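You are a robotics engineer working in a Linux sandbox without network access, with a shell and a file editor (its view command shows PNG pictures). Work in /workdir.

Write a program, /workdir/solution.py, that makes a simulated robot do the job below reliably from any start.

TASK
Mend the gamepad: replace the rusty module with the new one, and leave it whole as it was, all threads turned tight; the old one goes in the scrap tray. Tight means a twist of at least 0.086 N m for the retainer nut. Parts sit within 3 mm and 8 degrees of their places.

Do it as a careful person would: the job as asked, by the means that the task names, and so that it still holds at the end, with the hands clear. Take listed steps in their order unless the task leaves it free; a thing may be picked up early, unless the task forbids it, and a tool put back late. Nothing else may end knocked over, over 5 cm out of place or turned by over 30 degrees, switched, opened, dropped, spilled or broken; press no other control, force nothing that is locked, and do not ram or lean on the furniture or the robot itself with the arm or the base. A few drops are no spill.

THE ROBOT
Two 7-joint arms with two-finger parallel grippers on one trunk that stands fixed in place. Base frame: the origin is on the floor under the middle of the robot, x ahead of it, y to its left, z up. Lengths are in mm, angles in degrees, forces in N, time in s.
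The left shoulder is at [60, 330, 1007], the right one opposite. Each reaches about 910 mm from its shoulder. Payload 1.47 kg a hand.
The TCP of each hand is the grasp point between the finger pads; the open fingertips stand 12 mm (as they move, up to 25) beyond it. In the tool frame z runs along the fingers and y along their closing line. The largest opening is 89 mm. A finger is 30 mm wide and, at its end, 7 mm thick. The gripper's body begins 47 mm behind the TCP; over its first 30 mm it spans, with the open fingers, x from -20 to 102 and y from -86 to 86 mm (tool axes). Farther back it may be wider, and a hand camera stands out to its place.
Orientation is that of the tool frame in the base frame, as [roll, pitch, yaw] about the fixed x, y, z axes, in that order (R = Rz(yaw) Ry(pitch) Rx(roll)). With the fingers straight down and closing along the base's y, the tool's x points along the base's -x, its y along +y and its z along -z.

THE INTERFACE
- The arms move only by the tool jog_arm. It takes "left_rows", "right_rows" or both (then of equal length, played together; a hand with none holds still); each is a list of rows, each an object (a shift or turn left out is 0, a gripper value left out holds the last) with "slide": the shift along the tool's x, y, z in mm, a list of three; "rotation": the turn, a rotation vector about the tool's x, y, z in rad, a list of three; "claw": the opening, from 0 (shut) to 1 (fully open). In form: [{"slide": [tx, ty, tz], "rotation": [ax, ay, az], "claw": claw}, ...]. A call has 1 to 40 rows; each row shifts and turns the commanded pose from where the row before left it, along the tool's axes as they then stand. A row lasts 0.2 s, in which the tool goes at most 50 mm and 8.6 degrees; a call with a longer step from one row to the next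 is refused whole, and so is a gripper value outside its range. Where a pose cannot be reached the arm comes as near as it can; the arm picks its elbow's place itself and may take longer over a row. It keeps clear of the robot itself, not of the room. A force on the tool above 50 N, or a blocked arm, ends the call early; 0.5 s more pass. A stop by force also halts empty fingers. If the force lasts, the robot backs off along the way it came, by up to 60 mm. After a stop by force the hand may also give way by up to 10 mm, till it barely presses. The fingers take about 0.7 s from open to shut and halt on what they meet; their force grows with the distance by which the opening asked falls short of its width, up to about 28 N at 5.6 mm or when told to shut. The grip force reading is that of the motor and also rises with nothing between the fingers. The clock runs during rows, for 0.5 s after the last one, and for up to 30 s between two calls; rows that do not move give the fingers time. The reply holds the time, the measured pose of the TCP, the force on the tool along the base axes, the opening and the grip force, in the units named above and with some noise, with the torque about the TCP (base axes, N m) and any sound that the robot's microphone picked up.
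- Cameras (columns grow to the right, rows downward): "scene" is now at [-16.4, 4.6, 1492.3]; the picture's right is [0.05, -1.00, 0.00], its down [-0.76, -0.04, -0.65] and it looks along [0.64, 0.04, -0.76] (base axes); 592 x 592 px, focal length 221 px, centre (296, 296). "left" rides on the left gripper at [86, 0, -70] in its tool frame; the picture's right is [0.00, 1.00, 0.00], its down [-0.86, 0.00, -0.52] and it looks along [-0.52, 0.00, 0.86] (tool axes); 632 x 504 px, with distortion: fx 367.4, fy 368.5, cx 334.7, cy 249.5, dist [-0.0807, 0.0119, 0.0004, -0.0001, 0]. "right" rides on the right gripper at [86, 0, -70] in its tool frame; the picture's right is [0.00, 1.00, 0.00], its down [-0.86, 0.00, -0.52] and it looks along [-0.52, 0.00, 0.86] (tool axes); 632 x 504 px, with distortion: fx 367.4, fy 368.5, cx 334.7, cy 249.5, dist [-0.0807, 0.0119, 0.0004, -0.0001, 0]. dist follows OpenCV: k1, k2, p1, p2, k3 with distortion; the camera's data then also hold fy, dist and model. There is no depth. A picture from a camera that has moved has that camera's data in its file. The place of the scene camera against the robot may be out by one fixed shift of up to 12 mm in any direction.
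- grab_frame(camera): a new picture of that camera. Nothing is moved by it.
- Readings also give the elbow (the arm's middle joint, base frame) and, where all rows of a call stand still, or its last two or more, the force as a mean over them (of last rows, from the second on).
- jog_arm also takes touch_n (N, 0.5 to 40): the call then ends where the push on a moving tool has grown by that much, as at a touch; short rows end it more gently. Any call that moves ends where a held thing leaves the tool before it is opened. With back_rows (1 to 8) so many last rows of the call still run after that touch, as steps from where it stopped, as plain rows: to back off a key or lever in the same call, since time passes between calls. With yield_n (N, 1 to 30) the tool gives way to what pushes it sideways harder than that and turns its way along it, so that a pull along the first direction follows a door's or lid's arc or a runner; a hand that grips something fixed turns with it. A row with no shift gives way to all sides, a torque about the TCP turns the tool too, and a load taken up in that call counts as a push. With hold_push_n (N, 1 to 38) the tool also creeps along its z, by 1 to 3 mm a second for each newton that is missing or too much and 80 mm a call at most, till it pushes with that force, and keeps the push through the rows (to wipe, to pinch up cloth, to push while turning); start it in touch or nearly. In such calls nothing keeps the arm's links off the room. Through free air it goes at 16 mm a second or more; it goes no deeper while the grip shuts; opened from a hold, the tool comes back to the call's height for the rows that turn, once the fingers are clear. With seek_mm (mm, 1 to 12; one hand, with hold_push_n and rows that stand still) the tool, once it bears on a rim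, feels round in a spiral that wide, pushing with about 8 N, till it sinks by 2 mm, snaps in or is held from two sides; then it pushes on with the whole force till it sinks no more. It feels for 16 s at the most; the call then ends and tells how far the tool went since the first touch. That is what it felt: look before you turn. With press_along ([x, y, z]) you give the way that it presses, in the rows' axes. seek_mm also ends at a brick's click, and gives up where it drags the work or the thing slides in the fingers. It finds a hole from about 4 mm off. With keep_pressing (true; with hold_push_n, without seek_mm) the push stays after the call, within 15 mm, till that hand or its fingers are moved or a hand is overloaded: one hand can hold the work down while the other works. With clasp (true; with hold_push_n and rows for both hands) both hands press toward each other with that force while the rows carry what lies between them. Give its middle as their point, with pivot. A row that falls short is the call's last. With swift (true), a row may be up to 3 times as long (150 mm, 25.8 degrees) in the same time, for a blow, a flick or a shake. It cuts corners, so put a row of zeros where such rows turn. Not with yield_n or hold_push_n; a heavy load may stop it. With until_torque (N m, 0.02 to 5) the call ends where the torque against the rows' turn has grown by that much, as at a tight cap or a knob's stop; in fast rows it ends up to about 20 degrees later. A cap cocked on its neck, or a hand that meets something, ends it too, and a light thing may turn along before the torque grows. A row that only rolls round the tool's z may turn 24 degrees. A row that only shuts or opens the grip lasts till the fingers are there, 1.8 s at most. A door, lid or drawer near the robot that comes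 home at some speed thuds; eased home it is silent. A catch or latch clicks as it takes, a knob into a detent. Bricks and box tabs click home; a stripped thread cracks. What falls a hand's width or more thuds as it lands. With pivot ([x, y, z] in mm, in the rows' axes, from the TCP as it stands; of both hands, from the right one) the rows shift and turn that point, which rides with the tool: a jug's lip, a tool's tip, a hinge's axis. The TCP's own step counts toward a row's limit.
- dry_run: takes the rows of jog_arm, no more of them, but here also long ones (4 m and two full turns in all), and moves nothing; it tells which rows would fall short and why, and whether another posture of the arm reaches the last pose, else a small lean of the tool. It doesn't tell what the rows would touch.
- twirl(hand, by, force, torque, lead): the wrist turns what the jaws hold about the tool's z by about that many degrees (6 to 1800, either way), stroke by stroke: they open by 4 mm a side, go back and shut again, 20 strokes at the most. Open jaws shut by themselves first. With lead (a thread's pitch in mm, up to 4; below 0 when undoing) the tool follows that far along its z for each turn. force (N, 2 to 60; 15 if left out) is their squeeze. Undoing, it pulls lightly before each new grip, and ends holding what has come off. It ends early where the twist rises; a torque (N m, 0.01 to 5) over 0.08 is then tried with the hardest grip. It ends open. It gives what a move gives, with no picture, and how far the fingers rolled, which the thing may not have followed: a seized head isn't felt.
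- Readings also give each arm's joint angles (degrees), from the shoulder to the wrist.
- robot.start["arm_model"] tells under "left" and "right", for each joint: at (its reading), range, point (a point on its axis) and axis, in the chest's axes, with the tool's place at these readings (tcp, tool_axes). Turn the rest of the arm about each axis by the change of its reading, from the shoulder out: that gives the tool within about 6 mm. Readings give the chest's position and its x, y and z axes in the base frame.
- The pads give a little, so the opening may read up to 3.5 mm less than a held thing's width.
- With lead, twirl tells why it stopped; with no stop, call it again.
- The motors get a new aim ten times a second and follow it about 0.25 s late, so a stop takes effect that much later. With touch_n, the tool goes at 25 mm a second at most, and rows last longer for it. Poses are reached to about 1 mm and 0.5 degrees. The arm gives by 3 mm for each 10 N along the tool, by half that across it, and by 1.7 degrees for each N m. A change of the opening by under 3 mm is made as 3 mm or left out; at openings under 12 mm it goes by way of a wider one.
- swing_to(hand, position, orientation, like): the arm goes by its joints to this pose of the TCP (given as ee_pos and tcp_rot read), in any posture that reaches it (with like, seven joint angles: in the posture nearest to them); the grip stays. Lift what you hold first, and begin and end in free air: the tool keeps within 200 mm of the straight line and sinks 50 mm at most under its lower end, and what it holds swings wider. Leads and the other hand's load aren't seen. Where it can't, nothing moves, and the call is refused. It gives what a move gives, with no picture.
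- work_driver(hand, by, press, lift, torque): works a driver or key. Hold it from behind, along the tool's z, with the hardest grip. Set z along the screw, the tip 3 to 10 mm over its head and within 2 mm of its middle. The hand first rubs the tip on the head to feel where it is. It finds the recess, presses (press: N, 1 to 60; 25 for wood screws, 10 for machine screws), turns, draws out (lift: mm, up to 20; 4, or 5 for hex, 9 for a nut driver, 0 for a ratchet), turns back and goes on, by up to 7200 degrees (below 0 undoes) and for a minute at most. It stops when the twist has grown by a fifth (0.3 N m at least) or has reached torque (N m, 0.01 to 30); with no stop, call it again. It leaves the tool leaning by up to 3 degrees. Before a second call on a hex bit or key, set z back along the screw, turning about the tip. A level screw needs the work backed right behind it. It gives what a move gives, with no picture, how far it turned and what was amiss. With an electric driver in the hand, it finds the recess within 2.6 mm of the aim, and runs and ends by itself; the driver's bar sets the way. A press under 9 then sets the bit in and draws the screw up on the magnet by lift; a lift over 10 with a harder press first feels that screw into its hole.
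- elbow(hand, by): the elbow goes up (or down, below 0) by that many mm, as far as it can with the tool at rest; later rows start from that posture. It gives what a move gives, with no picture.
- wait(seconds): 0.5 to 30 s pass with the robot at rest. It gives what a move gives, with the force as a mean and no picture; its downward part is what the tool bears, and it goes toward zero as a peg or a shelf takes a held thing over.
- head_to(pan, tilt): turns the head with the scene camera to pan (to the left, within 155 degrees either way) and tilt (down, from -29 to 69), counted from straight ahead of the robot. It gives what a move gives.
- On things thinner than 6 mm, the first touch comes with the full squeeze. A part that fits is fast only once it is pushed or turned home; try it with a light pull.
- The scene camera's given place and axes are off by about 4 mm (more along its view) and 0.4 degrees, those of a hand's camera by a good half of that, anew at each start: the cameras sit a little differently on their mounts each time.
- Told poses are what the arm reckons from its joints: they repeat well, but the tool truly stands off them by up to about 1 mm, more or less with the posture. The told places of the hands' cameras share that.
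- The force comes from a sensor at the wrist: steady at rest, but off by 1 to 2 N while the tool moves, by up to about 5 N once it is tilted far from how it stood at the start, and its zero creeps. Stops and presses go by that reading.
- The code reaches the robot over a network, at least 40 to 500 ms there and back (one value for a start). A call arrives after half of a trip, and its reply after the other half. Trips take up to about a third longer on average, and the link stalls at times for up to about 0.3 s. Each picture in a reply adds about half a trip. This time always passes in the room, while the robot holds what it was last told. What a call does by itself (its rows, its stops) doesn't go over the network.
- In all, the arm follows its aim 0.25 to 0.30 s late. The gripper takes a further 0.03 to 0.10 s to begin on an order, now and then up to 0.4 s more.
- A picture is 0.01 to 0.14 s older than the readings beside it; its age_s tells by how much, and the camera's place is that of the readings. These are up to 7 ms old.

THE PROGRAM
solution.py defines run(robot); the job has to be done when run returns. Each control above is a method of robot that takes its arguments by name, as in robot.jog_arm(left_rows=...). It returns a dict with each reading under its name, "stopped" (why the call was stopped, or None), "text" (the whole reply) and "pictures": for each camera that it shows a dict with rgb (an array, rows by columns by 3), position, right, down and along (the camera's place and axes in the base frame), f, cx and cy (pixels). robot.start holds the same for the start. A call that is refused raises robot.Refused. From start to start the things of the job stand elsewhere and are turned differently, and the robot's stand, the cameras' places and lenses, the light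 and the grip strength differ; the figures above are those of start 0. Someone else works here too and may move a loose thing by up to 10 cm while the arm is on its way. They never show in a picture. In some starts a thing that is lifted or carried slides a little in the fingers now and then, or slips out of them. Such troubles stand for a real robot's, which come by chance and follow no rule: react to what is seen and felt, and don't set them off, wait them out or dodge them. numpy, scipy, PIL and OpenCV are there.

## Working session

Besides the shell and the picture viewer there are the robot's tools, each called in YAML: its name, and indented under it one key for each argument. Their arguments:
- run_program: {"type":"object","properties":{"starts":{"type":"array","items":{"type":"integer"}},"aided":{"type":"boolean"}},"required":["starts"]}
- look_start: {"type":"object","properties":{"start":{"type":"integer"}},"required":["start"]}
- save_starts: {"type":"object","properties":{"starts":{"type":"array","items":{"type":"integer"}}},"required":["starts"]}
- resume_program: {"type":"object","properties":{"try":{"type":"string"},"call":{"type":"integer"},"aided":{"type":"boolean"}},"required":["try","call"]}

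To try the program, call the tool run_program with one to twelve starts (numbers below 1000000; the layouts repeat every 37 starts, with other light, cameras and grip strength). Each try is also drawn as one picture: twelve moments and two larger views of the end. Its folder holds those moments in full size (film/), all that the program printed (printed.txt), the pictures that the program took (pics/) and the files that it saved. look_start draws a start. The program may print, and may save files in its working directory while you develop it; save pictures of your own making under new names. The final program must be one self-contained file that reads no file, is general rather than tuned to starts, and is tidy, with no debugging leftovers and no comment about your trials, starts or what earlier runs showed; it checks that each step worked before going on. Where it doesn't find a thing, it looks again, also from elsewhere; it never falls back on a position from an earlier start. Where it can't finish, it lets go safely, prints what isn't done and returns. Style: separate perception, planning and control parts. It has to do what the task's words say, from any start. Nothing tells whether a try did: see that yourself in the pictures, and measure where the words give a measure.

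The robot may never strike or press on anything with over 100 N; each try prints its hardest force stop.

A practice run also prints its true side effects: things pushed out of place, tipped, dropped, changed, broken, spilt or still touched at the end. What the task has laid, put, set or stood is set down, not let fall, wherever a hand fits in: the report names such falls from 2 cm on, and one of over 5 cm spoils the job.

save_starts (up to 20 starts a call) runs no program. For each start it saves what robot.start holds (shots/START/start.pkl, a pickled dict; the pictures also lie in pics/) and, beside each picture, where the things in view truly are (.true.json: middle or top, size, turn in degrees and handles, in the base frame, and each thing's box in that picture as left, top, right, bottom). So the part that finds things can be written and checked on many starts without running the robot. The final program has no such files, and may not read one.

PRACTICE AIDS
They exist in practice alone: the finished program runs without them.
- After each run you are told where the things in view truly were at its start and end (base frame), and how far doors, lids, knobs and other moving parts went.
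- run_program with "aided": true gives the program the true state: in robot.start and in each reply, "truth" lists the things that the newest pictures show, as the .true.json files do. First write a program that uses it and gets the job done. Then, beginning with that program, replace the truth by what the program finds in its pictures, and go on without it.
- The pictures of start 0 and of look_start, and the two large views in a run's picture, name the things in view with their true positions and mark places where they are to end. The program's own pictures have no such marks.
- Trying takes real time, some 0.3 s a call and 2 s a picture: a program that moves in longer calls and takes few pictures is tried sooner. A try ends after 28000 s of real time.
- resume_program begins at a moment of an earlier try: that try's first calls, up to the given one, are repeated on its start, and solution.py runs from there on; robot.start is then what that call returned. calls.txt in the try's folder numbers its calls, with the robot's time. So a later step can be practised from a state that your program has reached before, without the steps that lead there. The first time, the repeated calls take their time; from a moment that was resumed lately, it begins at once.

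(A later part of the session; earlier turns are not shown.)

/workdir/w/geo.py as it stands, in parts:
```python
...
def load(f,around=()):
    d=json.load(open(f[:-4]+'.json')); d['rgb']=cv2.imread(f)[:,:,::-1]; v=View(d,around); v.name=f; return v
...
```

```bash
cd /workdir && cat dev.py lay.py mont.py kin.py w/hands2.py; ls t w; python3 lay.py
```

```text
import numpy as np, cv2, json
from scipy.spatial.transform import Rotation as Rot
def Rrpy(r): return Rot.from_euler('xyz',r,degrees=True).as_matrix()
def rpy(R): return Rot.from_matrix(R).as_euler('xyz',degrees=True).tolist()
def Rz(a): return Rot.from_euler('z',a,degrees=True).as_matrix()
def Ry(a): return Rot.from_euler('y',a,degrees=True).as_matrix()
def Rx(a): return Rot.from_euler('x',a,degrees=True).as_matrix()
DOWN=np.diag([-1.,1,-1])
CAMP=np.array([86.,0,-70])
CAMR=np.array([[0,1,0],[-0.8555,0,-0.5178],[-0.5178,0,0.8555]]).T  # columns right, down, along
class Bot:
    def __init__(s,robot):
        s.r=robot; s.last=robot.start; s.n=0
    def pose(s,h):
        return np.array(s.last[h+'_ee_pos'],float),Rrpy(s.last[h+'_tcp_rot'])
    def rows(s,h,p,R,step=40,ang=8,claw=None):
        p0,R0=s.pose(h)
        rv=Rot.from_matrix(R0.T@R).as_rotvec()
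        n=int(max(1,np.ceil(np.linalg.norm(p-p0)/step),np.ceil(np.degrees(np.linalg.norm(rv))/ang)))
        out=[];Rc=R0
        for i in range(n):
            row={'slide':(Rc.T@(p-p0)/n).tolist(),'rotation':(rv/n).tolist()}
            if claw is not None: row['claw']=claw
            out.append(row); Rc=Rc@Rot.from_rotvec(rv/n).as_matrix()
        return out
    def jog(s,h,rows,**k):
        s.last=s.r.jog_arm(**{h+'_rows':rows},**k); return s.last
    def move(s,h,p,R,step=40,ang=8,claw=None,**k):
        rows=s.rows(h,np.array(p,float),R,step,ang,claw)
        for i in range(0,len(rows),40):
            s.jog(h,rows[i:i+40],**k)
            if s.last['stopped']: break
        s.say(h,'move')
        return s.last
    def say(s,h,tag):
        l=s.last
        if tag=='move' and not l['stopped'] and 'heard' not in l['text'] and np.linalg.norm(l[h+'_wrist_force'])<3: return
        print(tag,h,'t',l['t'],'p',l[h+'_ee_pos'],'r',l[h+'_tcp_rot'],'F',l[h+'_wrist_force'],'M',l[h+'_moment'],'w',l[h+'_width'],'gf',l[h+'_gripper_force'],'stop',(l['stopped'] or '')[10:60], [x for x in l['text'].split('\n') if not x.startswith(('stopped in','left_','right_','t:','chest','head','left joints','right joints'))])
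    def grip(s,h,mm):
        s.jog(h,[{'claw':float(np.clip(mm/89.,0,1))}]); s.say(h,'grip')
    def pic(s,c):
        r=s.r.grab_frame(camera=c); return r
    def look(s,h,campos,target,up=(0,0,1)):
        a=np.array(target,float)-campos;a/=np.linalg.norm(a)
        d=np.array(up,float);d=d-a*(d@a);d/=np.linalg.norm(d)
        r=np.cross(d,a)
        R=np.c_[r,d,a]@CAMR.T
        R=Rot.from_matrix(R).as_matrix()
        return np.array(campos,float)-R@CAMP,R
def tool(yaw): return Rz(yaw)@DOWN   # yaw: direction in which the camera looks
def truth(r,name):
    return [t for t in r['truth'] if t['name']==name and 'centre' in t]
def down(b,h,mm,n,step=2.0,**k):
    m=int(np.ceil(abs(mm)/step)); p,R=b.pose(h)
    b.jog(h,[{'slide':(R.T@np.array([0,0,-mm/m])).tolist()}]*m,touch_n=n,**k); b.say(h,'down')
def rest(b,h,s=0.5):
    b.last=b.r.wait(seconds=s); b.say(h,'rest')
PAD=np.array([634,-49,0.]); PY=-58
def W(x,y,z): return PAD+Rz(PY)@np.array([x,y,z])
def tell(r,*names):
    for t in r['truth']:
        if 'centre' in t and t['name'] not in ('leaflet','scrap tray') and (not names or t['name'] in names):
            l=Rz(-PY)@(np.array(t['centre'])-PAD); print('   ',t['name'],t['centre'],'local',l.round(1).tolist(),t['size'],t['yaw'],t['tilt'],t['foot_top_z'])

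def lean(az,tilt,roll=0):
    """tool whose wrist lies toward azimuth az, tilt from the vertical; roll 0: camera underneath"""
    return Rz(az+180)@Ry(-tilt)@DOWN@Rz(roll)
def both(b,tag):
    b.say('left',tag); b.say('right',tag)

def hold(b,x,y,z,az,tilt=45,n=30,roll=0):
    RL=lean(az,tilt,roll)
    L=W(x,y,z)-RL@np.array([15*np.cos(np.radians(roll)),-5.5*np.sin(np.radians(roll)),25.])
    b.move('left',L+[0,0,40],RL,claw=0); print(b.last['left_joint angles'])
    b.move('left',L+[0,0,8],RL)
    down(b,'left',25,5,1.5)
    b.jog('left',[{}]*5,hold_push_n=n,keep_pressing=True,press_along=(RL.T@np.array([-.33,.18,-.93])).tolist()); b.say('left','press')
def pull(b,h,n=14):
    p0,R0=b.pose(h); 
    for i in range(n):
        b.jog(h,[{'slide':[0,0,-1.5]}]*2); l=b.last
        print('  pull',l[h+'_ee_pos'],l[h+'_wrist_force'],l['left_ee_pos'],l['left_wrist_force'],l['stopped'], 'heard' in l['text'])
        if 'heard' in l['text'] or l[h+'_ee_pos'][2]>p0[2]+10: break
def park(b,h,xy,ztcp,R,w=36):
    p,R0=b.pose(h); b.move(h,[p[0],p[1],max(p[2],880)],R0)
    b.move(h,[xy[0],xy[1],880],R); b.move(h,[xy[0],xy[1],ztcp+6],R); down(b,h,15,2,1); b.grip(h,w); b.move(h,[xy[0],xy[1],860],R)
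def stroke(b,h,deg,w_open,dz=0,**k):
    n=int(np.ceil(abs(deg)/23)); a=np.radians(deg)/n
    b.jog(h,[{'claw':0}]+[{'rotation':[0,0,a],'slide':[0,0,dz/n]}]*n+[{}],**k)
def back(b,h,deg,w_open):
    n=int(np.ceil(abs(deg)/23)); a=np.radians(deg)/n
    b.jog(h,[{'claw':w_open/89}]+[{'rotation':[0,0,-a]}]*n)
import json,glob,pickle
for s in range(37):
    T={}
    for f in glob.glob(f'shots/{s}/pics/*.true.json'):
        for t in json.load(open(f))['things']:
            if 'centre' in t: T.setdefault(t['name'],set()).add((tuple(t['centre']),t['yaw'],t['tilt']))
    d=pickle.load(open(f'shots/{s}/start.pkl','rb'))
    print(s, ' | '.join(f"{k}:{[ (tuple(int(a) for a in c),int(y),tl) for c,y,tl in v]}" for k,v in sorted(T.items()) if k not in('top shell','direction cross','thumb cap')))
import sys,cv2,numpy as np
def mont(files,out,cols=2,rot=False,scale=1.0,crop=None):
    ims=[]
    for f in files:
        im=cv2.imread(f) if isinstance(f,str) else f
        if crop: im=im[crop[1]:crop[3],crop[0]:crop[2]]
        if rot: im=im[::-1,::-1]
        if scale!=1: im=cv2.resize(im,None,fx=scale,fy=scale,interpolation=cv2.INTER_CUBIC if scale>1 else cv2.INTER_AREA)
        im=np.ascontiguousarray(im)
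        if isinstance(f,str): cv2.putText(im,f.split('/')[-1][:-4],(3,14),0,0.45,(0,255,255),1)
        ims.append(im)
    H=max(i.shape[0] for i in ims);W=max(i.shape[1] for i in ims)
    rows=(len(ims)+cols-1)//cols
    M=np.zeros((rows*H,cols*W,3),np.uint8)
    for k,i in enumerate(ims): M[k//cols*H:k//cols*H+i.shape[0],k%cols*W:k%cols*W+i.shape[1]]=i
    cv2.imwrite(out,M)
if __name__=='__main__':
    import argparse
    a=argparse.ArgumentParser();a.add_argument('out');a.add_argument('files',nargs='+');a.add_argument('-c',type=int,default=2);a.add_argument('-r',action='store_true');a.add_argument('-s',type=float,default=1);a.add_argument('-k',type=int,nargs=4)
    a=a.parse_args();mont(a.files,a.out,a.c,a.r,a.s,a.k)
import numpy as np
from scipy.spatial.transform import Rotation as Rot
class Kin:
    def __init__(s,m,chest=(0,0,1007.)):
        s.q0=np.radians(m['at']); s.P=np.array(m['point'])+chest; s.A=np.array(m['axis']); s.A/=np.linalg.norm(s.A,axis=1)[:,None]
        s.t=np.array(m['tcp'])+chest; s.R=np.array(m['tool_axes']).T; s.lim=np.radians(m['range'])
    def fk(s,q):
        R=np.eye(3);t=np.zeros(3);P=[];A=[]
        for i in range(7):
            p=R@s.P[i]+t;a=R@s.A[i];P.append(p);A.append(a)
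            D=Rot.from_rotvec(a*(q[i]-s.q0[i])).as_matrix(); R=D@R; t=D@(t-p)+p
        P=np.array(P);A=np.array(A);tcp=R@s.t+t
        return tcp,R@s.R,np.r_[np.cross(A,tcp-P).T,A.T],P
from hands import *
def blk(x,y,hx,hy,z0,z1): return np.array([[x+a*hx,y+b*hy,z] for a in np.linspace(-1,1,5) for b in np.linspace(-1,1,5) if max(abs(a),abs(b))==1 for z in(z0,z1)])
OPEN=np.vstack([blk(-30,9,12,12,754,760),blk(30,9,12,12,754,760),blk(-30,9,10,10,764,768),blk(30,9,10,10,764,768)]+[cyl(x,y,3,z,z+4) for x,y,zt in((-30,9,794),(30,9,794),(-55,28,792),(0,9,781)) for z in np.arange(zt-4,756,-8)])
W30=Hand(30)
def evm(v,az,side,roll,detail=False):
    x,y,tilt,k=v; yaw=90*(int(k)%4); p,R,low=holder(x,y,az,tilt,roll,754); part=(30*side,9)
    pw=np.array([*part,786]); Rw=tool(yaw)
    g=gap(H0,p,R,W30,pw,Rw); go=H0.sd((OPEN-p)@R); Q=H0.P@R.T+p; gt=Q[H0.P[:,2]<-20,2].min()-756
    gw=W30.sd((OPEN[np.abs(OPEN[:,:2]-part).max(1)>13]-pw)@Rw)
    ins=inside((x,y))-2; P=max(pmax((low[0]*k+low[-1]*(1-k))[:2],part,W=2.6) for k in(.3,.5,.7))
    if detail: return np.round([x,y,tilt,yaw,g,go,gw,gt,ins,P],1).tolist()
    return -min(g,go+2,gw+6,ins+2,gt,(P-14)+6)
H5=Hand(5)
def evs(az,tilt,xw,pitch,w=66):
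    R=lean(az,tilt,0); p=np.array([-30,9,788])+Rz(az)@[-2,0,0]-R@[15.5,0,H5.t]
    Ww=Hand(w); Rw=lean(0,pitch,0); pw=np.array([xw,17.5,776])-Rw@[0,0,Ww.t-8]
    return round(gap(H5,p,R,Ww,pw,Rw),1)
if sys.argv[1]=='0':
    for az in(180,195,210,225):
        for tilt in(48,55):
            print(az,tilt,[(xw,pitch,evs(az,tilt,xw,pitch)) for xw in(0,8,15) for pitch in(0,15)])
side=(-1,1)[int(sys.argv[1])]
for az in(180,200,220,240,270):
    for roll in(90,-90):
        r=differential_evolution(evm,[(-75,45),(-40,20),(25,52),(0,4)],args=(az,side,roll),popsize=10,maxiter=25,seed=1,polish=False,tol=0)
        print(side,az,roll,round(-r.fun,1),evm(r.x,az,side,roll,True),flush=True)
t:
survey.py

w:
e1.py
g1.py
g2.py
g3.py
g4.py
geo.py
h0.txt
h1.txt
hands.py
hands2.py
hands3.py
ik.py
m1.py
m2.py
m3.py
maps.pkl
o1.py
o2.py
shell.json
sz.py
zoom.py
0 gamepad body:[((634, -49, 766), -58, 0)] | leaflet:[((727, 197, 873), -45, 0)] | module:[((783, -92, 750), -171, 90)] | scrap tray:[((503, 95, 751), -124, 0)]
1 gamepad body:[((626, -64, 766), -7, 0)] | module:[((780, -112, 750), 16, 90)] | scrap tray:[((566, 147, 751), -62, 0)]
2 gamepad body:[((590, -236, 766), -76, 0)] | leaflet:[((692, 91, 873), -45, 0)] | module:[((657, -79, 750), 68, 90)] | scrap tray:[((503, -31, 751), -85, 0)]
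3 gamepad body:[((522, 7, 766), -59, 0)] | leaflet:[((763, 233, 873), -45, 0)] | module:[((839, -87, 750), -156, 90)] | scrap tray:[((633, 81, 751), -51, 0)]
4 gamepad body:[((699, -158, 766), -127, 0)] | leaflet:[((763, 162, 873), -45, 0)] | module:[((653, -87, 750), -131, 90)] | scrap tray:[((570, -2, 751), 176, 0)]
5 gamepad body:[((637, -144, 766), -70, 0)] | leaflet:[((692, 162, 873), -45, 0)] | module:[((492, 103, 750), 108, 90)] | scrap tray:[((424, 19, 751), -34, 0)]
6 gamepad body:[((701, -125, 766), -5, 0)] | module:[((839, -182, 750), 11, 90)] | scrap tray:[((538, 109, 751), 176, 0)]
7 gamepad body:[((664, -160, 766), -99, 0)] | leaflet:[((763, 162, 873), -45, 0)] | module:[((738, -16, 750), 170, 90)] | scrap tray:[((579, -1, 751), -76, 0)]
8 gamepad body:[((640, -158, 766), -18, 0)] | leaflet:[((727, 127, 873), -45, 0)] | module:[((739, -266, 750), 50, 90)] | scrap tray:[((467, 23, 751), 57, 0)]
9 gamepad body:[((607, -133, 766), -103, 0)] | leaflet:[((692, 162, 873), -45, 0)] | module:[((605, 30, 750), 26, 90)] | scrap tray:[((491, 61, 751), -64, 0)]
10 gamepad body:[((630, -106, 766), -5, 0)] | leaflet:[((692, 162, 873), -45, 0)] | module:[((560, 99, 750), 72, 90)] | scrap tray:[((445, 91, 751), -51, 0)]
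11 gamepad body:[((599, -63, 766), -87, 0)] | leaflet:[((727, 197, 873), -45, 0)] | module:[((877, -203, 750), 70, 90)] | scrap tray:[((538, 158, 751), -56, 0)]
12 gamepad body:[((654, -77, 766), -76, 0)] | leaflet:[((727, 197, 873), -45, 0)] | module:[((818, -212, 750), 157, 90)] | scrap tray:[((478, 108, 751), -70, 0)]
13 gamepad body:[((684, -199, 766), -64, 0)] | leaflet:[((727, 197, 873), -45, 0)] | module:[((793, -87, 750), -32, 90)] | scrap tray:[((558, 63, 751), 37, 0)]
14 gamepad body:[((653, -159, 766), -43, 0)] | leaflet:[((692, 162, 873), -45, 0)] | module:[((444, -82, 750), -29, 90)] | scrap tray:[((488, 71, 751), 56, 0)]
15 gamepad body:[((513, 38, 766), -35, 0)] | leaflet:[((692, 162, 873), -45, 0)] | module:[((729, -188, 750), -130, 90)] | scrap tray:[((612, -126, 751), -32, 0)]
16 flanged bearing:[((433, 370, 748), 180, 0), ((495, 370, 748), 180, 0)] | gamepad body:[((541, -127, 766), -59, 0)] | leaflet:[((425, 104, 873), 0, 0)] | module:[((734, -53, 750), 81, 90)] | pulley sheave:[((490, 285, 749), 180, 0), ((395, 285, 749), 180, 0)] | scrap tray:[((379, -163, 751), 9, 0)]
17 gamepad body:[((625, 5, 766), -16, 0)] | leaflet:[((727, 197, 873), -45, 0)] | module:[((744, -139, 750), 174, 90)] | scrap tray:[((523, 172, 751), -37, 0)]
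18 gamepad body:[((618, -82, 766), -46, 0)] | leaflet:[((727, 197, 873), -45, 0)] | module:[((812, -82, 750), -16, 90)] | scrap tray:[((514, 145, 751), -58, 0)]
19 gamepad body:[((578, 20, 766), -41, 0)] | leaflet:[((763, 233, 873), -45, 0)] | module:[((670, 76, 750), -43, 90)] | scrap tray:[((588, 174, 751), -42, 0)]
20 gamepad body:[((700, -124, 766), 4, 0)] | leaflet:[((763, 233, 873), -45, 0)] | module:[((716, 49, 750), -110, 90)] | scrap tray:[((489, 88, 751), 69, 0)]
21 gamepad body:[((668, 15, 766), -90, 0)] | module:[((848, -215, 750), -138, 90)] | scrap tray:[((609, 215, 751), -50, 0)]
22 gamepad body:[((694, -86, 766), -51, 0)] | leaflet:[((727, 197, 873), -45, 0)] | module:[((618, 78, 750), 120, 90)] | scrap tray:[((496, 54, 751), -163, 0)]
23 gamepad body:[((669, -225, 766), -19, 0)] | leaflet:[((727, 56, 873), -45, 0)] | module:[((617, -349, 750), 41, 90)] | scrap tray:[((541, -78, 751), 100, 0)]
24 gamepad body:[((689, 47, 766), -103, 0)] | module:[((804, -62, 750), -74, 90)] | scrap tray:[((556, 237, 751), -41, 0)]
25 gamepad body:[((572, -214, 766), -47, 0)] | leaflet:[((692, 91, 873), -45, 0)] | module:[((601, -123, 750), 146, 90)] | scrap tray:[((505, 15, 751), -151, 0)]
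26 flanged bearing:[((583, 520, 748), 180, 0), ((645, 520, 748), 180, 0)] | gamepad body:[((693, 12, 766), 7, 0)] | leaflet:[((575, 254, 873), 0, 0)] | module:[((554, 15, 750), -136, 90)] | pulley sheave:[((545, 435, 749), 180, 0)] | scrap tray:[((432, -22, 751), -9, 0)]
27 gamepad body:[((681, -96, 766), -1, 0)] | leaflet:[((575, 254, 873), 0, 0)] | module:[((643, 21, 750), 170, 90)] | pulley sheave:[((545, 435, 749), 180, 0)] | scrap tray:[((537, 59, 751), -61, 0)]
28 gamepad body:[((563, -122, 766), -37, 0)] | leaflet:[((727, 197, 873), -45, 0)] | module:[((543, 59, 750), -61, 90)] | scrap tray:[((473, 132, 751), -40, 0)]
29 gamepad body:[((602, -3, 766), -82, 0)] | leaflet:[((727, 197, 873), -45, 0)] | module:[((729, -202, 750), -32, 90)] | scrap tray:[((489, 165, 751), -49, 0)]
30 gamepad body:[((659, -173, 766), -2, 0)] | leaflet:[((692, 162, 873), -45, 0)] | module:[((638, -22, 750), -126, 90)] | scrap tray:[((529, 33, 751), -58, 0)]
31 gamepad body:[((648, -168, 766), 8, 0)] | leaflet:[((763, 91, 873), -45, 0)] | module:[((841, -353, 750), 21, 90)] | scrap tray:[((510, -4, 751), -74, 0)]
32 gamepad body:[((633, 14, 766), -78, 0)] | leaflet:[((763, 233, 873), -45, 0)] | module:[((805, -86, 750), 60, 90)] | scrap tray:[((524, 164, 751), -35, 0)]
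33 gamepad body:[((635, -121, 766), -79, 0)] | leaflet:[((727, 197, 873), -45, 0)] | module:[((702, 12, 750), -33, 90)] | scrap tray:[((530, 36, 751), 115, 0)]
34 flanged bearing:[((433, 370, 748), 180, 0), ((495, 370, 748), 180, 0)] | gamepad body:[((545, -138, 766), 2, 0)] | knurled nut:[((490, 445, 747), -180, 0)] | leaflet:[((425, 104, 873), 0, 0), ((860, 106, 873), 180, 0)] | module:[((709, -53, 750), -76, 90)] | pulley sheave:[((490, 285, 749), 180, 0), ((395, 285, 749), 180, 0)] | pulley wall plate:[((670, 305, 776), 180, 0)] | scrap tray:[((333, -101, 751), -29, 0)]
35 gamepad body:[((706, -159, 766), -76, 0)] | leaflet:[((833, 162, 873), -45, 0)] | module:[((874, -193, 750), 12, 90)] | scrap tray:[((606, 112, 751), -71, 0)]
36 gamepad body:[((649, -238, 766), -53, 0)] | leaflet:[((727, 56, 873), -45, 0)] | module:[((822, -354, 750), 84, 90)] | scrap tray:[((578, -48, 751), -63, 0)]
```

View /workdir/start0/pics/000_scene.png

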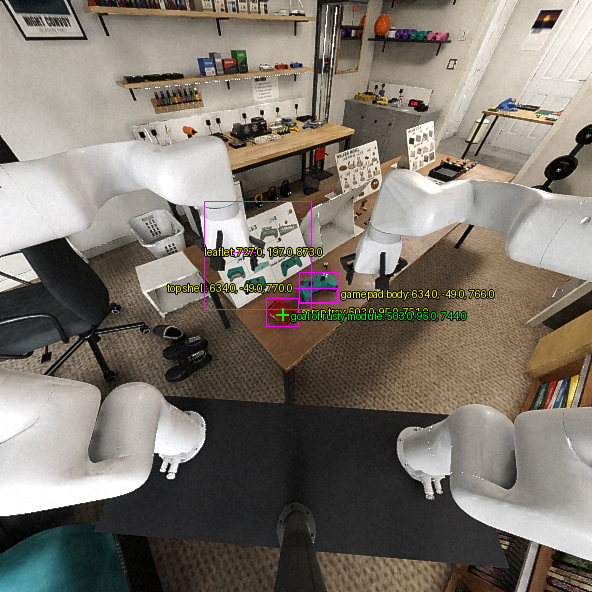

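View /workdir/start0/pics/000_right.png

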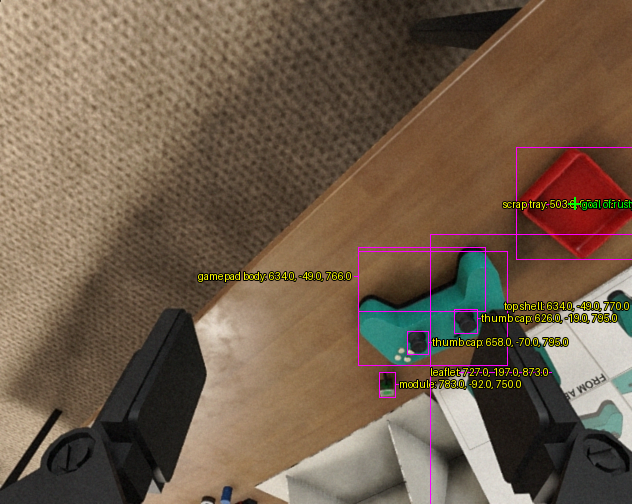

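```bash
cd /workdir && ls runs; for r in 010 012 015 016 017 019; do echo == $r; ls runs/${r}_start0; ls runs/${r}_start0/pics | grep png | tr '\n' ' '; echo; done; cut -c1-260 runs/016_start0/printed.txt | tail -40
```

```text
002_start1
004_start0
005_start0
006_start0
007_start0
008_start0
009_start0
010_start0
011_start0
012_start0
013_start0
014_start0
015_start0
016_start0
017_start0
018_start0
019_start0
020_start0
020_start1
020_start14
020_start15
020_start16
020_start2
020_start21
020_start23
020_start26
020_start3
020_start4
020_start6
021_start34
022_start0
022_start14
022_start15
022_start21
022_start23
022_start26
022_start3
022_start36
022_start4
022_start48
== 010
calls.txt
film
film.png
pics
printed.txt
solution.py
000_left.png 000_right.png 000_scene.png 014_scene.png 032_right.png 038_right.png 046_right.png 075_right.png 084_right.png 
== 012
calls.txt
film
film.png
pics
printed.txt
solution.py
077_right.png 096_right.png 102_right.png 112_right.png 114_right.png 117_right.png 120_right.png 
== 015
calls.txt
film
film.png
pics
printed.txt
solution.py
122_right.png 135_right.png 151_right.png 166_right.png 181_right.png 191_right.png 
== 016
calls.txt
film
film.png
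pics
printed.txt
solution.py
192_right.png 196_right.png 204_right.png 210_right.png 219_right.png 227_right.png 
== 017
calls.txt
film
film.png
pics
printed.txt
solution.py
228_right.png 233_right.png 242_left.png 260_left.png 279_left.png 298_left.png 
== 019
calls.txt
exp2.pkl
film
film.png
pics
printed.txt
solution.py
000_left.png 000_right.png 000_scene.png 006_left.png 008_left.png 011_left.png 013_left.png 017_left.png 019_left.png 021_left.png 023_left.png 027_left.png 029_left.png 032_left.png 037_right.png 041_right.png 045_right.png 048_right.png 052_right.png 055_right.png 059_right.png 062_right.png 
lift right t 268.1 p [640.8, -44.2, 828.5] r [179.9, 0.1, 60.8] F [0.0, 0.1, -0.1] M [0.0, -0.01, 0.0] w 15.5 gf 27.8 stop  []
down right t 276.4 p [583.9, -102.2, 765.8] r [179.9, -0.1, -58.8] F [-0.1, 0.5, 0.1] M [-0.07, -0.02, -0.01] w 15.5 gf 27.7 stop  row 6 (right hand): the force on the tool changed []
grip right t 277.5 p [584.8, -102.4, 765.9] r [179.9, -0.1, -58.8] F [0.0, 0.5, 0.3] M [-0.07, -0.01, 0.0] w 25.9 gf 0.1 stop  []
grip right t 284.2 p [641.9, -43.8, 789.9] r [179.7, 0.0, -58.9] F [0.1, 0.0, -0.2] M [-0.02, 0.0, 0.0] w 18.1 gf 27.5 stop  []
lift right t 288.2 p [642.0, -43.6, 830.4] r [179.7, 0.0, -58.9] F [-0.2, 0.1, 0.0] M [-0.01, -0.03, 0.0] w 18.1 gf 27.8 stop  []
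    retainer bar [642.0, -44.0, 811.0] local [-0.2, 9.4, 811.0] [82.0, 18.0, 4.0] -58.0 0 [809.0, 813.0]
    module [783.0, -92.0, 750.0] local [113.6, 105.6, 750.0] [20.0, 20.0, 40.0] -171.0 90 [740.0, 760.0]
    module [657.0, -71.0, 774.0] local [30.7, 8.4, 774.0] [20.0, 20.0, 40.0] -59.0 0 [754.0, 794.0]
    rusty module [626.0, -19.0, 774.0] local [-29.8, 8.6, 774.0] [20.0, 20.0, 40.0] -59.0 0 [754.0, 794.0]
down right t 294.9 p [711.6, -14.3, 766.1] r [180.0, 0.1, -59.0] F [-0.1, 0.0, 0.2] M [0.01, -0.02, 0.0] w 18.1 gf 27.9 stop  row 5 (right hand): the force on the tool changed []
grip right t 296.1 p [711.9, -14.2, 765.6] r [-179.9, 0.1, -59.0] F [0.2, 0.2, 0.4] M [-0.04, 0.02, 0.0] w 28.5 gf 0.0 stop  []
    retainer bar [712.0, -14.0, 742.0] local [10.2, 84.9, 742.0] [82.0, 18.0, 4.0] -59.0 0 [740.0, 744.0]
    module [783.0, -92.0, 750.0] local [113.6, 105.6, 750.0] [20.0, 20.0, 40.0] -171.0 90 [740.0, 760.0]
    module [657.0, -71.0, 774.0] local [30.7, 8.4, 774.0] [20.0, 20.0, 40.0] -59.0 0 [754.0, 794.0]
    rusty module [626.0, -19.0, 774.0] local [-29.8, 8.6, 774.0] [20.0, 20.0, 40.0] -59.0 0 [754.0, 794.0]
move right t 302.6 p [628.1, -18.7, 790.1] r [-179.8, 0.3, -59.1] F [1.4, -1.2, 6.3] M [0.03, 0.19, 0.02] w 32.6 gf 0.1 stop  []
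move right t 303.6 p [626.3, -20.5, 780.9] r [179.8, -0.2, -58.8] F [2.5, -1.1, 2.2] M [-0.05, -0.02, 0.02] w 32.6 gf 0.0 stop  []
at right t 303.6 p [626.3, -20.5, 780.9] r [179.8, -0.2, -58.8] F [2.5, -1.1, 2.2] M [-0.05, -0.02, 0.02] w 32.6 gf 0.0 stop  []
grip right t 304.7 p [626.8, -19.9, 783.3] r [180.0, -0.4, -58.9] F [1.8, -1.1, 5.5] M [-0.15, 0.09, 0.0] w 20.0 gf 28.3 stop  ['heard: snap']
  pull [626.8, -19.9, 783.3] [3.6, 0.5, 0.6] [584.2, -2.6, 773.5] [-1.1, 0.2, 27.7] None False
  pull [626.7, -19.9, 783.4] [6.2, 2.0, -4.1] [584.1, -2.6, 773.5] [-1.5, 0.4, 27.7] None False
  pull [625.1, -19.0, 787.9] [2.7, 0.0, -1.0] [584.0, -2.6, 773.5] [-1.5, 0.6, 27.8] None True
    retainer bar [712.0, -14.0, 742.0] local [10.2, 84.9, 742.0] [82.0, 18.0, 4.0] -59.0 0 [740.0, 744.0]
    module [783.0, -92.0, 750.0] local [113.6, 105.6, 750.0] [20.0, 20.0, 40.0] -171.0 90 [740.0, 760.0]
    module [657.0, -71.0, 774.0] local [30.7, 8.4, 774.0] [20.0, 20.0, 40.0] -59.0 0 [754.0, 794.0]
    rusty module [624.0, -18.0, 779.0] local [-31.7, 7.4, 779.0] [20.0, 20.0, 40.0] -59.0 1 [759.0, 799.0]
```

```bash
cd /workdir && cat w/hands.py; cat w/hands3.py; cat w/ik.py; cat runs/016_start0/calls.txt | cut -c1-150 | sed -n '1,12p;150,190p'
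```

```text
import sys; sys.path.insert(0,'/workdir')
import numpy as np
from dev import Rz,Ry,Rx,DOWN,lean,tool
from scipy.optimize import differential_evolution
from scipy.spatial import ConvexHull
def tip(w): return np.interp(w,[0,10,20,30,40,55,70,88.8],[24.9,25.4,25.7,25.4,24.6,22.6,19.2,12.7])
def boxes(w):
    t=tip(w); B=[]
    def box(x0,x1,y0,y1,z0,z1): B.append((np.array([x0+x1,y0+y1,z0+z1])/2,np.abs([x1-x0,y1-y0,z1-z0])/2,np.eye(3)))
    for s in(1,-1):
        box(-15.5,15.5,s*w/2,s*(w/2+6.5),t-42,t); box(-10,10,s*w/2,s*(w/2+13),t-42,t-7)
        a=np.array([0,s*(w/2+9),t-43]); b=np.array([0,s*(w/2+48),t-69]); d=b-a; L=np.linalg.norm(d); d/=L
        B.append(((a+b)/2,np.array([13,L/2+3,7]),np.c_[[1,0,0],d,np.cross([1,0,0],d)]))
        box(-13,13,0,s*(w/2+14),-45,t-40)
    box(-25,30,-50,50,-80,-43); box(-33,35,-50,50,-120,-80); box(-38,38,-50,50,-190,-120); box(-58,-33,-20,20,-120,-82)
    box(74,110,-13,13,-97,-65); box(36,80,-5,5,-124,-88); box(-40,40,-40,40,-280,-190)
    return B
def samples(B,d=7):
    P=[]
    for c,h,R in B:
        ax=[np.linspace(-k,k,max(2,int(2*k/(d if c[2]>-60 else 2*d))+1)) for k in h]
        G=np.stack(np.meshgrid(*ax),-1).reshape(-1,3); G=G[(np.abs(np.abs(G)-h)<1e-6).sum(1)>=2]
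        P.append(G@R.T+c)
    return np.vstack(P)
class Hand:
    def __init__(s,w):
        s.B=boxes(w); s.P=samples(s.B); s.C=np.array([b[0] for b in s.B]); s.H=np.array([b[1] for b in s.B]); s.R=np.array([b[2] for b in s.B]); s.t=tip(w)
    def sd(s,Q):
        q=np.abs(np.einsum('bnj,bjk->bnk',Q[None]-s.C[:,None],s.R))-s.H[:,None]
        return (np.linalg.norm(np.maximum(q,0),axis=2)+np.minimum(q.max(2),0)).min()
def gap(A,pa,Ra,B,pb,Rb): return min(A.sd((B.P@Rb.T+pb-pa)@Ra),B.sd((A.P@Ra.T+pa-pb)@Rb))
def cyl(x,y,r,z0,z1):
    a=np.linspace(0,2*np.pi,12,endpoint=False); return np.array([[x+r*np.cos(k),y+r*np.sin(k),z] for k in a for z in(z0,z1)])
OUT=np.array([(0,46),(60,46),(70,41),(75,30),(83,-28),(81,-38),(72,-45),(62,-45),(55,-39),(40,-15),(33,-11),(0,-11)],float); OUT=np.vstack([OUT,OUT[::-1]*[-1,1]])
import cv2
def inside(p): return cv2.pointPolygonTest(OUT.astype(np.float32),(float(p[0]),float(p[1])),True)
EQ=ConvexHull(OUT).equations.copy(); EQ[:,2]+=4
def pmax(h,p,H=36,W=3.3):
    # largest pull before the pad tips
    d=lambda q:-(EQ[:,:2]@np.array(q)+EQ[:,2])
    return min(H+W,((H*d(h)+W*d((0,8)))/np.maximum(d(p),1e-3)).min())
OBS=dict(capL=cyl(-30,9,11,786,803),capR=cyl(30,9,11,786,803),cross=cyl(-55,28,12,786,796),stL=cyl(-30,9,2.5,786,794),stR=cyl(30,9,2.5,786,794),post=cyl(-55,28,3,786,792),
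  btn=np.vstack([cyl(55,28,13,786,789),cyl(12,32,4,786,787),cyl(-12,32,4,786,787)]))
H0=Hand(0)
def holder(x,y,az,tilt,roll,z=786):
    R=lean(az,tilt,roll); C=np.array([[a*15.5,b*6.5,H0.t] for a in(1,-1) for b in(1,-1)])@R.T
    low=C[C[:,2]<C[:,2].min()+.3]; p=np.array([x,y,z])-low.mean(0); return p,R,low+p
def ev(v,az,task,roll,detail=False):
    x,y,tilt,yaw=v[:4]; part,zt,W,obs,yaws=task
    p,R,low=holder(x,y,az,tilt,roll)
    if yaws is not None: yaw=yaws[int(yaw)%len(yaws)]
    Rw=tool(yaw); pw=np.array([*part,zt])
    g=gap(H0,p,R,W,pw,Rw); O=np.vstack([OBS[k] for k in obs]); go=H0.sd((O-p)@R); gw=W.sd((np.vstack([OBS[k] for k in obs if np.abs(OBS[k].mean(0)[:2]-part).max()>5 and k!='btn'])-pw)@Rw)
    gt=(H0.P@R.T+p)[:,2].min()-760 if roll==0 else 99
    ins=inside((x,y)); P=max(pmax((low[0]*k+low[-1]*(1-k))[:2],part) for k in(.15,.5,.85))
    if detail: return np.round([x,y,tilt,yaw,g,go,gw,ins,P],1).tolist()
    return -min(g,go+3,gw+5,ins+2,gt,(P-26)*2+6)
if __name__=='__main__':
    W30=Hand(30)
    T={'capL(all on)':((-30,9),814,W30,['capL','capR','cross','btn'],None),
       'capL(R off)':((-30,9),814,W30,['capL','stR','cross','btn'],None),
       'capR(all on)':((30,9),814,W30,['capL','capR','cross','btn'],None),
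       'capR(L off)':((30,9),814,W30,['stL','capR','cross','btn'],None),
       'cross':((-55,28),813,W30,['stL','stR','cross','btn'],[0,45,90,135,180,225,270,315])}
    for name in list(T)[int(sys.argv[1])::2]:
        for az in (210,240,270,300):
            for roll in (90,-90):
                r=differential_evolution(ev,[(-75,75),(-40,45),(40,62),(0,360)],args=(az,T[name],roll),popsize=8,maxiter=22,seed=1,polish=False,tol=0)
                print(name,az,roll,round(-r.fun,1),ev(r.x,az,T[name],roll,True),flush=True)
from hands import *
def evs(az,tilt,xw,pitch,w=66,up=0,roll=180):
    R=lean(az,tilt,roll); p=np.array([-30,9,794])-R@[15.5*np.cos(np.radians(roll)),0,H0.t-9]
    Ww=Hand(w); Rw=lean(0,pitch,0); pw=np.array([xw,17.5,774+up])-Rw@[0,0,Ww.t-8]
    return round(float(gap(H0,p,R,Ww,pw,Rw)),1)
for az in(210,225,240,250,260):
    for tilt,roll in((63,0),(70,180),(78,180)):
        print(az,tilt,roll,[(xw,pitch,evs(az,tilt,xw,pitch,roll=roll),evs(az,tilt,xw,pitch,58,7,roll)) for xw in(0,6) for pitch in(15,25,32)])
import sys,pickle; sys.path.insert(0,'/workdir')
from dev import *; from kin import Kin
st=pickle.load(open('/workdir/shots/0/start.pkl','rb'))
K={h:Kin(st['arm_model'][h]) for h in('left','right')}
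def ik(k,p,R,q,pref=None):
    q=q.copy()
    for i in range(120):
        t,Rc,J,P=k.fk(q); e=np.r_[(p-t)/200,Rot.from_matrix(R@Rc.T).as_rotvec()]; J=J.copy(); J[:3]/=200
        if np.linalg.norm(e)>.3: e*=.3/np.linalg.norm(e)
        Ji=J.T@np.linalg.inv(J@J.T+1e-3*np.eye(6)); dq=Ji@e
        if pref is not None and i<100: dq+=(np.eye(7)-Ji@J)@(pref-q)*.1
        q=np.clip(q+dq,k.lim[:,0],k.lim[:,1])
    t,Rc,J,P=k.fk(q); return q,np.linalg.norm(p-t)+200*np.linalg.norm(Rot.from_matrix(R@Rc.T).as_rotvec()),P
if __name__=='__main__':
    np.set_printoptions(suppress=True,linewidth=200)
    pref=np.radians([-10,10,-20,100,0,20,0])
    for p in([600,-120,810],[520,-150,810],[650,-180,810]):
      for az,tilt,roll in((185,60,90),(185,60,-90),(150,76,180),(150,63,0),(205,60,90),(185,45,90)):
        best=None
        for s in range(6):
            q0=pref+np.r_[0,0,0,0,[-1.2,0,1.2][s%3],0,[-1.5,1.5][s//3]]
            q,e,P=ik(K['left'],np.array(p,float),lean(az,tilt,roll),q0,np.r_[pref[:4],q0[4],pref[5],q0[6]])
            if e<1 and (best is None or abs(q[4])<abs(best[0][4])): best=(q,P)
        print(p,az,tilt,roll,best and (np.degrees(best[0]).round(),best[1][3].round(),best[1][5].round()))
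1 3.7 s jog_arm
2 5.2 s jog_arm
3 6.4 s jog_arm
4 8.7 s jog_arm
5 10.4 s jog_arm
6 13.5 s jog_arm
7 17.2 s jog_arm
8 19.8 s jog_arm
9 22.4 s jog_arm
10 22.6 s grab_frame
11 23.8 s jog_arm
12 24.9 s jog_arm
150 253.5 s jog_arm
151 254.7 s jog_arm
152 257.5 s jog_arm
153 260.4 s jog_arm
154 263.0 s jog_arm
155 263.2 s grab_frame
156 264.6 s wait
157 268.1 s jog_arm
158 268.2 s grab_frame
159 269.5 s jog_arm
160 273.2 s jog_arm
161 274.5 s jog_arm
162 276.4 s jog_arm
163 277.5 s jog_arm
164 278.8 s jog_arm
165 280.2 s jog_arm
166 280.4 s grab_frame
167 282.2 s jog_arm
168 283.1 s jog_arm
169 284.2 s jog_arm
170 288.2 s jog_arm
171 288.3 s grab_frame
172 289.5 s jog_arm
173 290.9 s jog_arm
174 293.1 s jog_arm
175 294.9 s jog_arm
176 296.1 s jog_arm
177 297.4 s jog_arm
178 298.9 s jog_arm
179 299.1 s grab_frame
180 300.9 s jog_arm
181 302.6 s jog_arm
182 303.6 s jog_arm
183 304.7 s jog_arm
184 305.9 s jog_arm
185 307.0 s jog_arm
186 308.2 s jog_arm
187 308.3 s grab_frame
```

```bash
cd /workdir && python3 mont.py v/a.png runs/010_start0/pics/032_right.png runs/012_start0/pics/096_right.png runs/012_start0/pics/112_right.png runs/016_start0/pics/192_right.png runs/016_start0/pics/210_right.png runs/016_start0/pics/227_right.png -c 3 -r -s 0.8; cat runs/016_start0/solution.py | tail -60; tail -45 runs/015_start0/solution.py
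```

```text
import sys; sys.path.insert(0,'/workdir')
import dev
from dev import *
def lift(b,h,mm):
    b.jog(h,[{'slide':[0,0,-2.5]}]*int(mm/2.5),touch_n=6); b.say(h,'lift'); assert not b.last['stopped']
def run(robot):
    b=Bot(robot); h='right'
    b.last=robot.wait(seconds=.5)
    dev.PAD=np.array([634.,-49,0.]); dev.PY=-59
    R=tool(dev.PY-180)
    lift(b,h,25); b.pic(h)
    park(b,h,W(20,-70,0),800.5-37,R,26)
    b.move(h,W(0,9,860),R,claw=.33); b.pic(h)
    b.move(h,W(0,9,790),R,step=15); b.move(h,W(0,9,790),R,step=15); b.grip(h,0); lift(b,h,40); 
    tell(b.pic(h),'retainer bar','module','rusty module')
    park(b,h,W(10,85,0),790-28,R,28)
    b.move(h,W(-20,9,860),R,claw=.36); tell(b.pic(h),'retainer bar','module','rusty module')
    b.move(h,W(-30,9,860),R,claw=.36);
    b.move(h,W(-30,9,785),R,step=15); b.move(h,W(-30,9,785),R,step=15); b.say(h,'at'); b.grip(h,0); pull(b,h,10); 
    tell(b.pic(h),'retainer bar','module','rusty module')
import sys; sys.path.insert(0,'/workdir')
import dev
from dev import *
def run(robot):
    b=Bot(robot); h='right'
    b.last=robot.wait(seconds=.5)
    dev.PAD=np.array([634.2,-49,0.]); dev.PY=-59
    R=tool(dev.PY-180-60)
    b.move(h,W(0,9,880),R,claw=.29)
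    hold(b,-52,-8,754,160,52,n=25,roll=90)
    z=800.
    b.move(h,W(0,9,z),R,step=15); b.move(h,W(0,9,z),R,step=15); b.say(h,'at')
    for i in range(16):
        stroke(b,h,-180,25,-.3); b.say(h,'stroke')
        b.jog(h,[{'slide':[0,0,-2]}]*2+[{}]*2); b.say(h,'   test')
        off=b.last[h+'_wrist_force'][2]>-1.5
        if i%3==0 or off: tell(b.pic(h),'retainer nut','gamepad body')
        if off: break
        b.jog(h,[{'slide':[0,0,2]}]*2)
        back(b,h,-180,25)
```

View /workdir/v/a.png

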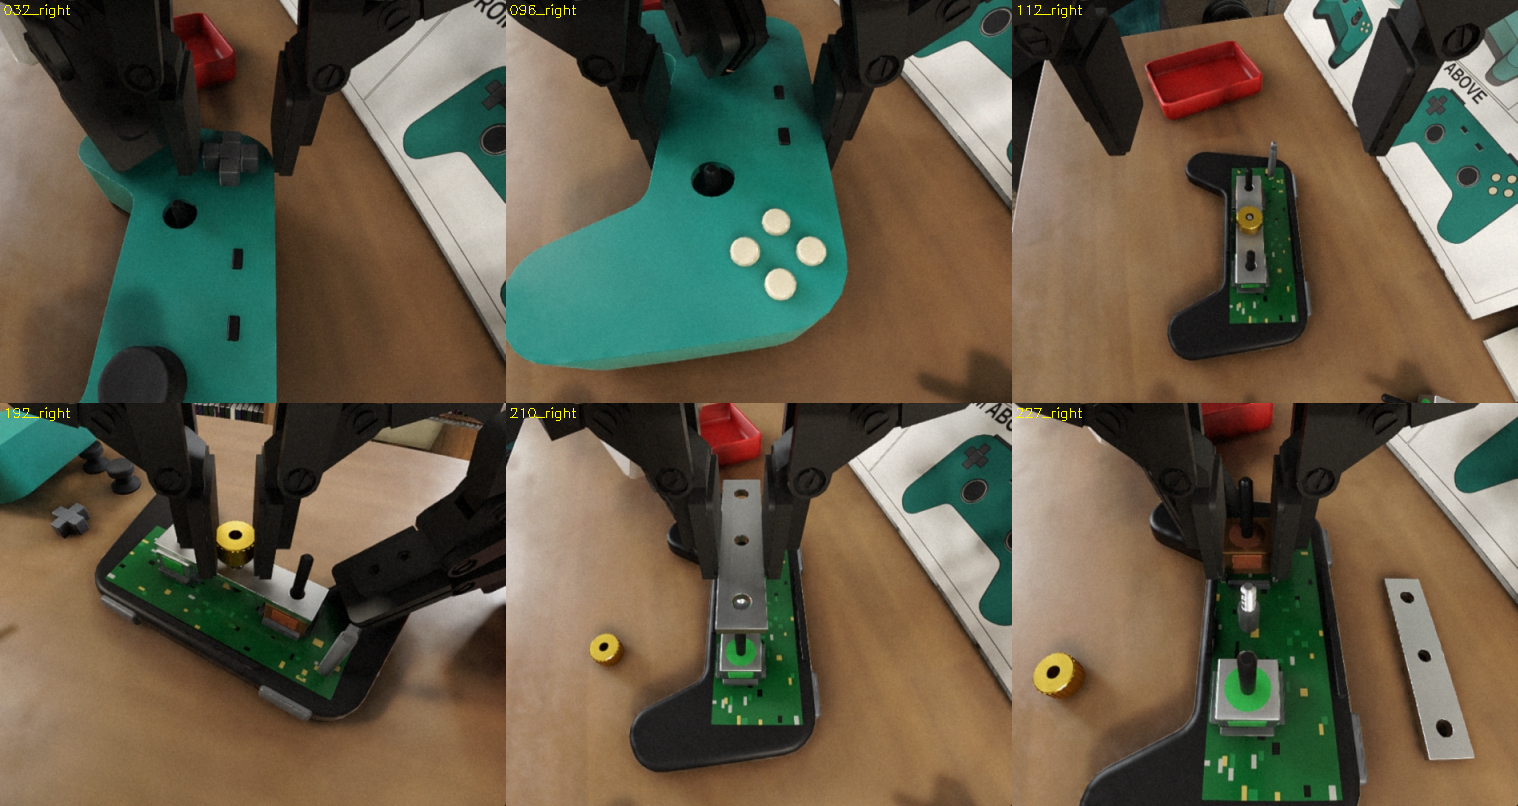

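```bash
cd /workdir && python3 -c "
import pickle
d=pickle.load(open('shots/0/start.pkl','rb'))
for k,v in d['arm_model']['right'].items(): print(k,v)
print([k for k in d])
"; grep -h -i "dry\|fall short\|would" runs/*/printed.txt | cut -c1-400 | head -8; echo; cut -c1-200 runs/015_start0/printed.txt | grep -v local | sed -n '1,14p'; grep -n "pull" runs/012_start0/printed.txt | cut -c1-160 | head -12
```

```text
at [66.2, -18.05, -37.18, 120.98, -11.21, 73.84, -146.45]
range [[-175.0, 175.0], [-116.0, 118.0], [-175.0, 175.0], [-3.0, 181.0], [-175.0, 175.0], [-95.0, 178.0], [-175.0, 175.0]]
point [[60.0, -330.0, 0.0], [60.0, -330.0, 0.0], [23.4, -413.1, 278.6], [68.4, -389.5, 291.5], [368.6, -208.5, 269.4], [368.6, -208.5, 269.4], [431.9, -166.5, 172.5]]
axis [[0.0, 0.0, 1.0], [-0.9149, 0.4036, 0.0], [-0.1251, -0.2835, 0.9508], [-0.4971, 0.8473, 0.1872], [0.8006, 0.531, -0.2777], [-0.5527, 0.8334, 0.0004], [0.0003, 0.0007, -1.0]]
slides [False, False, False, False, False, False, False]
tcp [432.0, -166.3, 22.7]
tool_axes [[-1.0, 0.0001, -0.0003], [0.0001, 1.0, 0.0007], [0.0003, 0.0007, -1.0]]
['stopped', 'text', 't', 'left_ee_pos', 'left_tcp_rot', 'left_wrist_force', 'left_moment', 'left_width', 'left_gripper_force', 'left_joint angles', 'left_elbow', 'right_ee_pos', 'right_tcp_rot', 'right_wrist_force', 'right_moment', 'right_width', 'right_gripper_force', 'right_joint angles', 'right_elbow', 'chest position', 'chest axes', 'head pan, tilt', 'pictures', 'arm_model']
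x left t 5.5 p [447.2, 195.9, 1053.5] r [-179.5, 1.3, 100.7] F [0.7, -0.1, 0.0] M [0.02, 0.11, -0.01] w 88.8 gf 0.2 stop  ["left hand out of reach, approached as far as the arm can: row 1 (row 1: the arm would meet the robot's body; short by 15.0 mm and 6.0 degrees)"]

[-1.7, 34.4, 36.2, 116.0, -134.0, 27.8, -142.8]
down left t 156.2 p [584.4, -1.8, 774.1] r [128.1, 0.1, 69.9] F [-0.7, -0.5, 0.2] M [0.01, -0.07, 0.09] w 0.0 gf 20.9 stop  row 7 (left hand): the force on the tool changed  []
press left t 158.0 p [583.7, -1.7, 773.8] r [126.2, 0.0, 69.9] F [-1.6, 1.2, 26.8] M [-0.02, -0.15, 0.09] w 0.0 gf 20.0 stop  []
at right t 161.7 p [641.7, -43.8, 800.3] r [-179.8, -0.3, -118.9] F [0.1, 0.1, 0.3] M [-0.01, 0.0, 0.0] w 25.5 gf 0.1 stop  []
stroke right t 164.7 p [641.8, -43.6, 800.8] r [179.8, 0.2, 60.9] F [1.9, 0.8, 1.8] M [-0.02, 0.01, 0.01] w 15.9 gf 28.6 stop  []
   test right t 166.3 p [641.6, -43.8, 800.8] r [179.7, 0.2, 60.7] F [4.6, 1.9, -4.3] M [0.05, -0.13, -0.02] w 15.9 gf 28.0 stop  []
stroke right t 173.8 p [641.2, -43.8, 801.2] r [179.6, 0.2, 60.8] F [1.9, 0.2, 1.7] M [-0.02, -0.01, 0.02] w 15.9 gf 27.9 stop  []
   test right t 175.3 p [641.0, -44.0, 801.3] r [179.6, 0.2, 60.7] F [4.6, 1.8, -4.2] M [-0.04, -0.13, -0.02] w 15.9 gf 27.7 stop  []
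stroke right t 182.3 p [641.3, -44.5, 801.0] r [179.8, 0.3, 60.8] F [-1.8, -0.6, 2.3] M [-0.08, 0.03, 0.02] w 15.5 gf 27.7 stop  []
   test right t 183.9 p [641.1, -44.6, 801.1] r [179.7, 0.3, 60.7] F [3.4, 2.1, -4.7] M [-0.07, -0.06, -0.01] w 15.5 gf 27.5 stop  []
stroke right t 191.3 p [641.3, -44.8, 800.8] r [179.8, 0.3, 61.4] F [-2.6, -2.4, 2.4] M [-0.13, 0.01, -0.02] w 15.5 gf 27.5 stop  []
   test right t 192.9 p [641.4, -44.7, 800.9] r [179.8, 0.4, 61.1] F [-0.9, -2.0, -6.8] M [-0.11, -0.06, 0.0] w 15.5 gf 28.6 stop  []
stroke right t 200.3 p [641.2, -44.9, 800.4] r [179.7, 0.2, 61.2] F [-2.0, -2.1, 0.3] M [-0.16, -0.03, -0.01] w 15.5 gf 28.4 stop  []
   test right t 201.9 p [641.1, -44.9, 800.5] r [179.7, 0.1, 60.9] F [3.4, 0.3, -7.4] M [-0.14, -0.12, -0.02] w 15.5 gf 27.8 stop  []
5:  pull [650.4, -44.6, 789.5] [-2.1, -1.6, -3.7] [623.2, -21.8, 813.4] [2.4, -1.6, 24.4] None False
6:  pull [650.4, -44.5, 789.5] [-1.5, -1.7, -11.9] [623.2, -21.8, 813.4] [2.3, -1.2, 24.6] None False
7:  pull [650.3, -44.3, 789.8] [-0.7, -0.3, -18.1] [623.1, -21.6, 813.6] [1.7, -0.7, 25.4] None False
8:  pull [650.2, -44.5, 791.8] [-2.0, 1.1, -19.0] [622.9, -21.5, 813.4] [1.3, -0.8, 24.9] None True
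```

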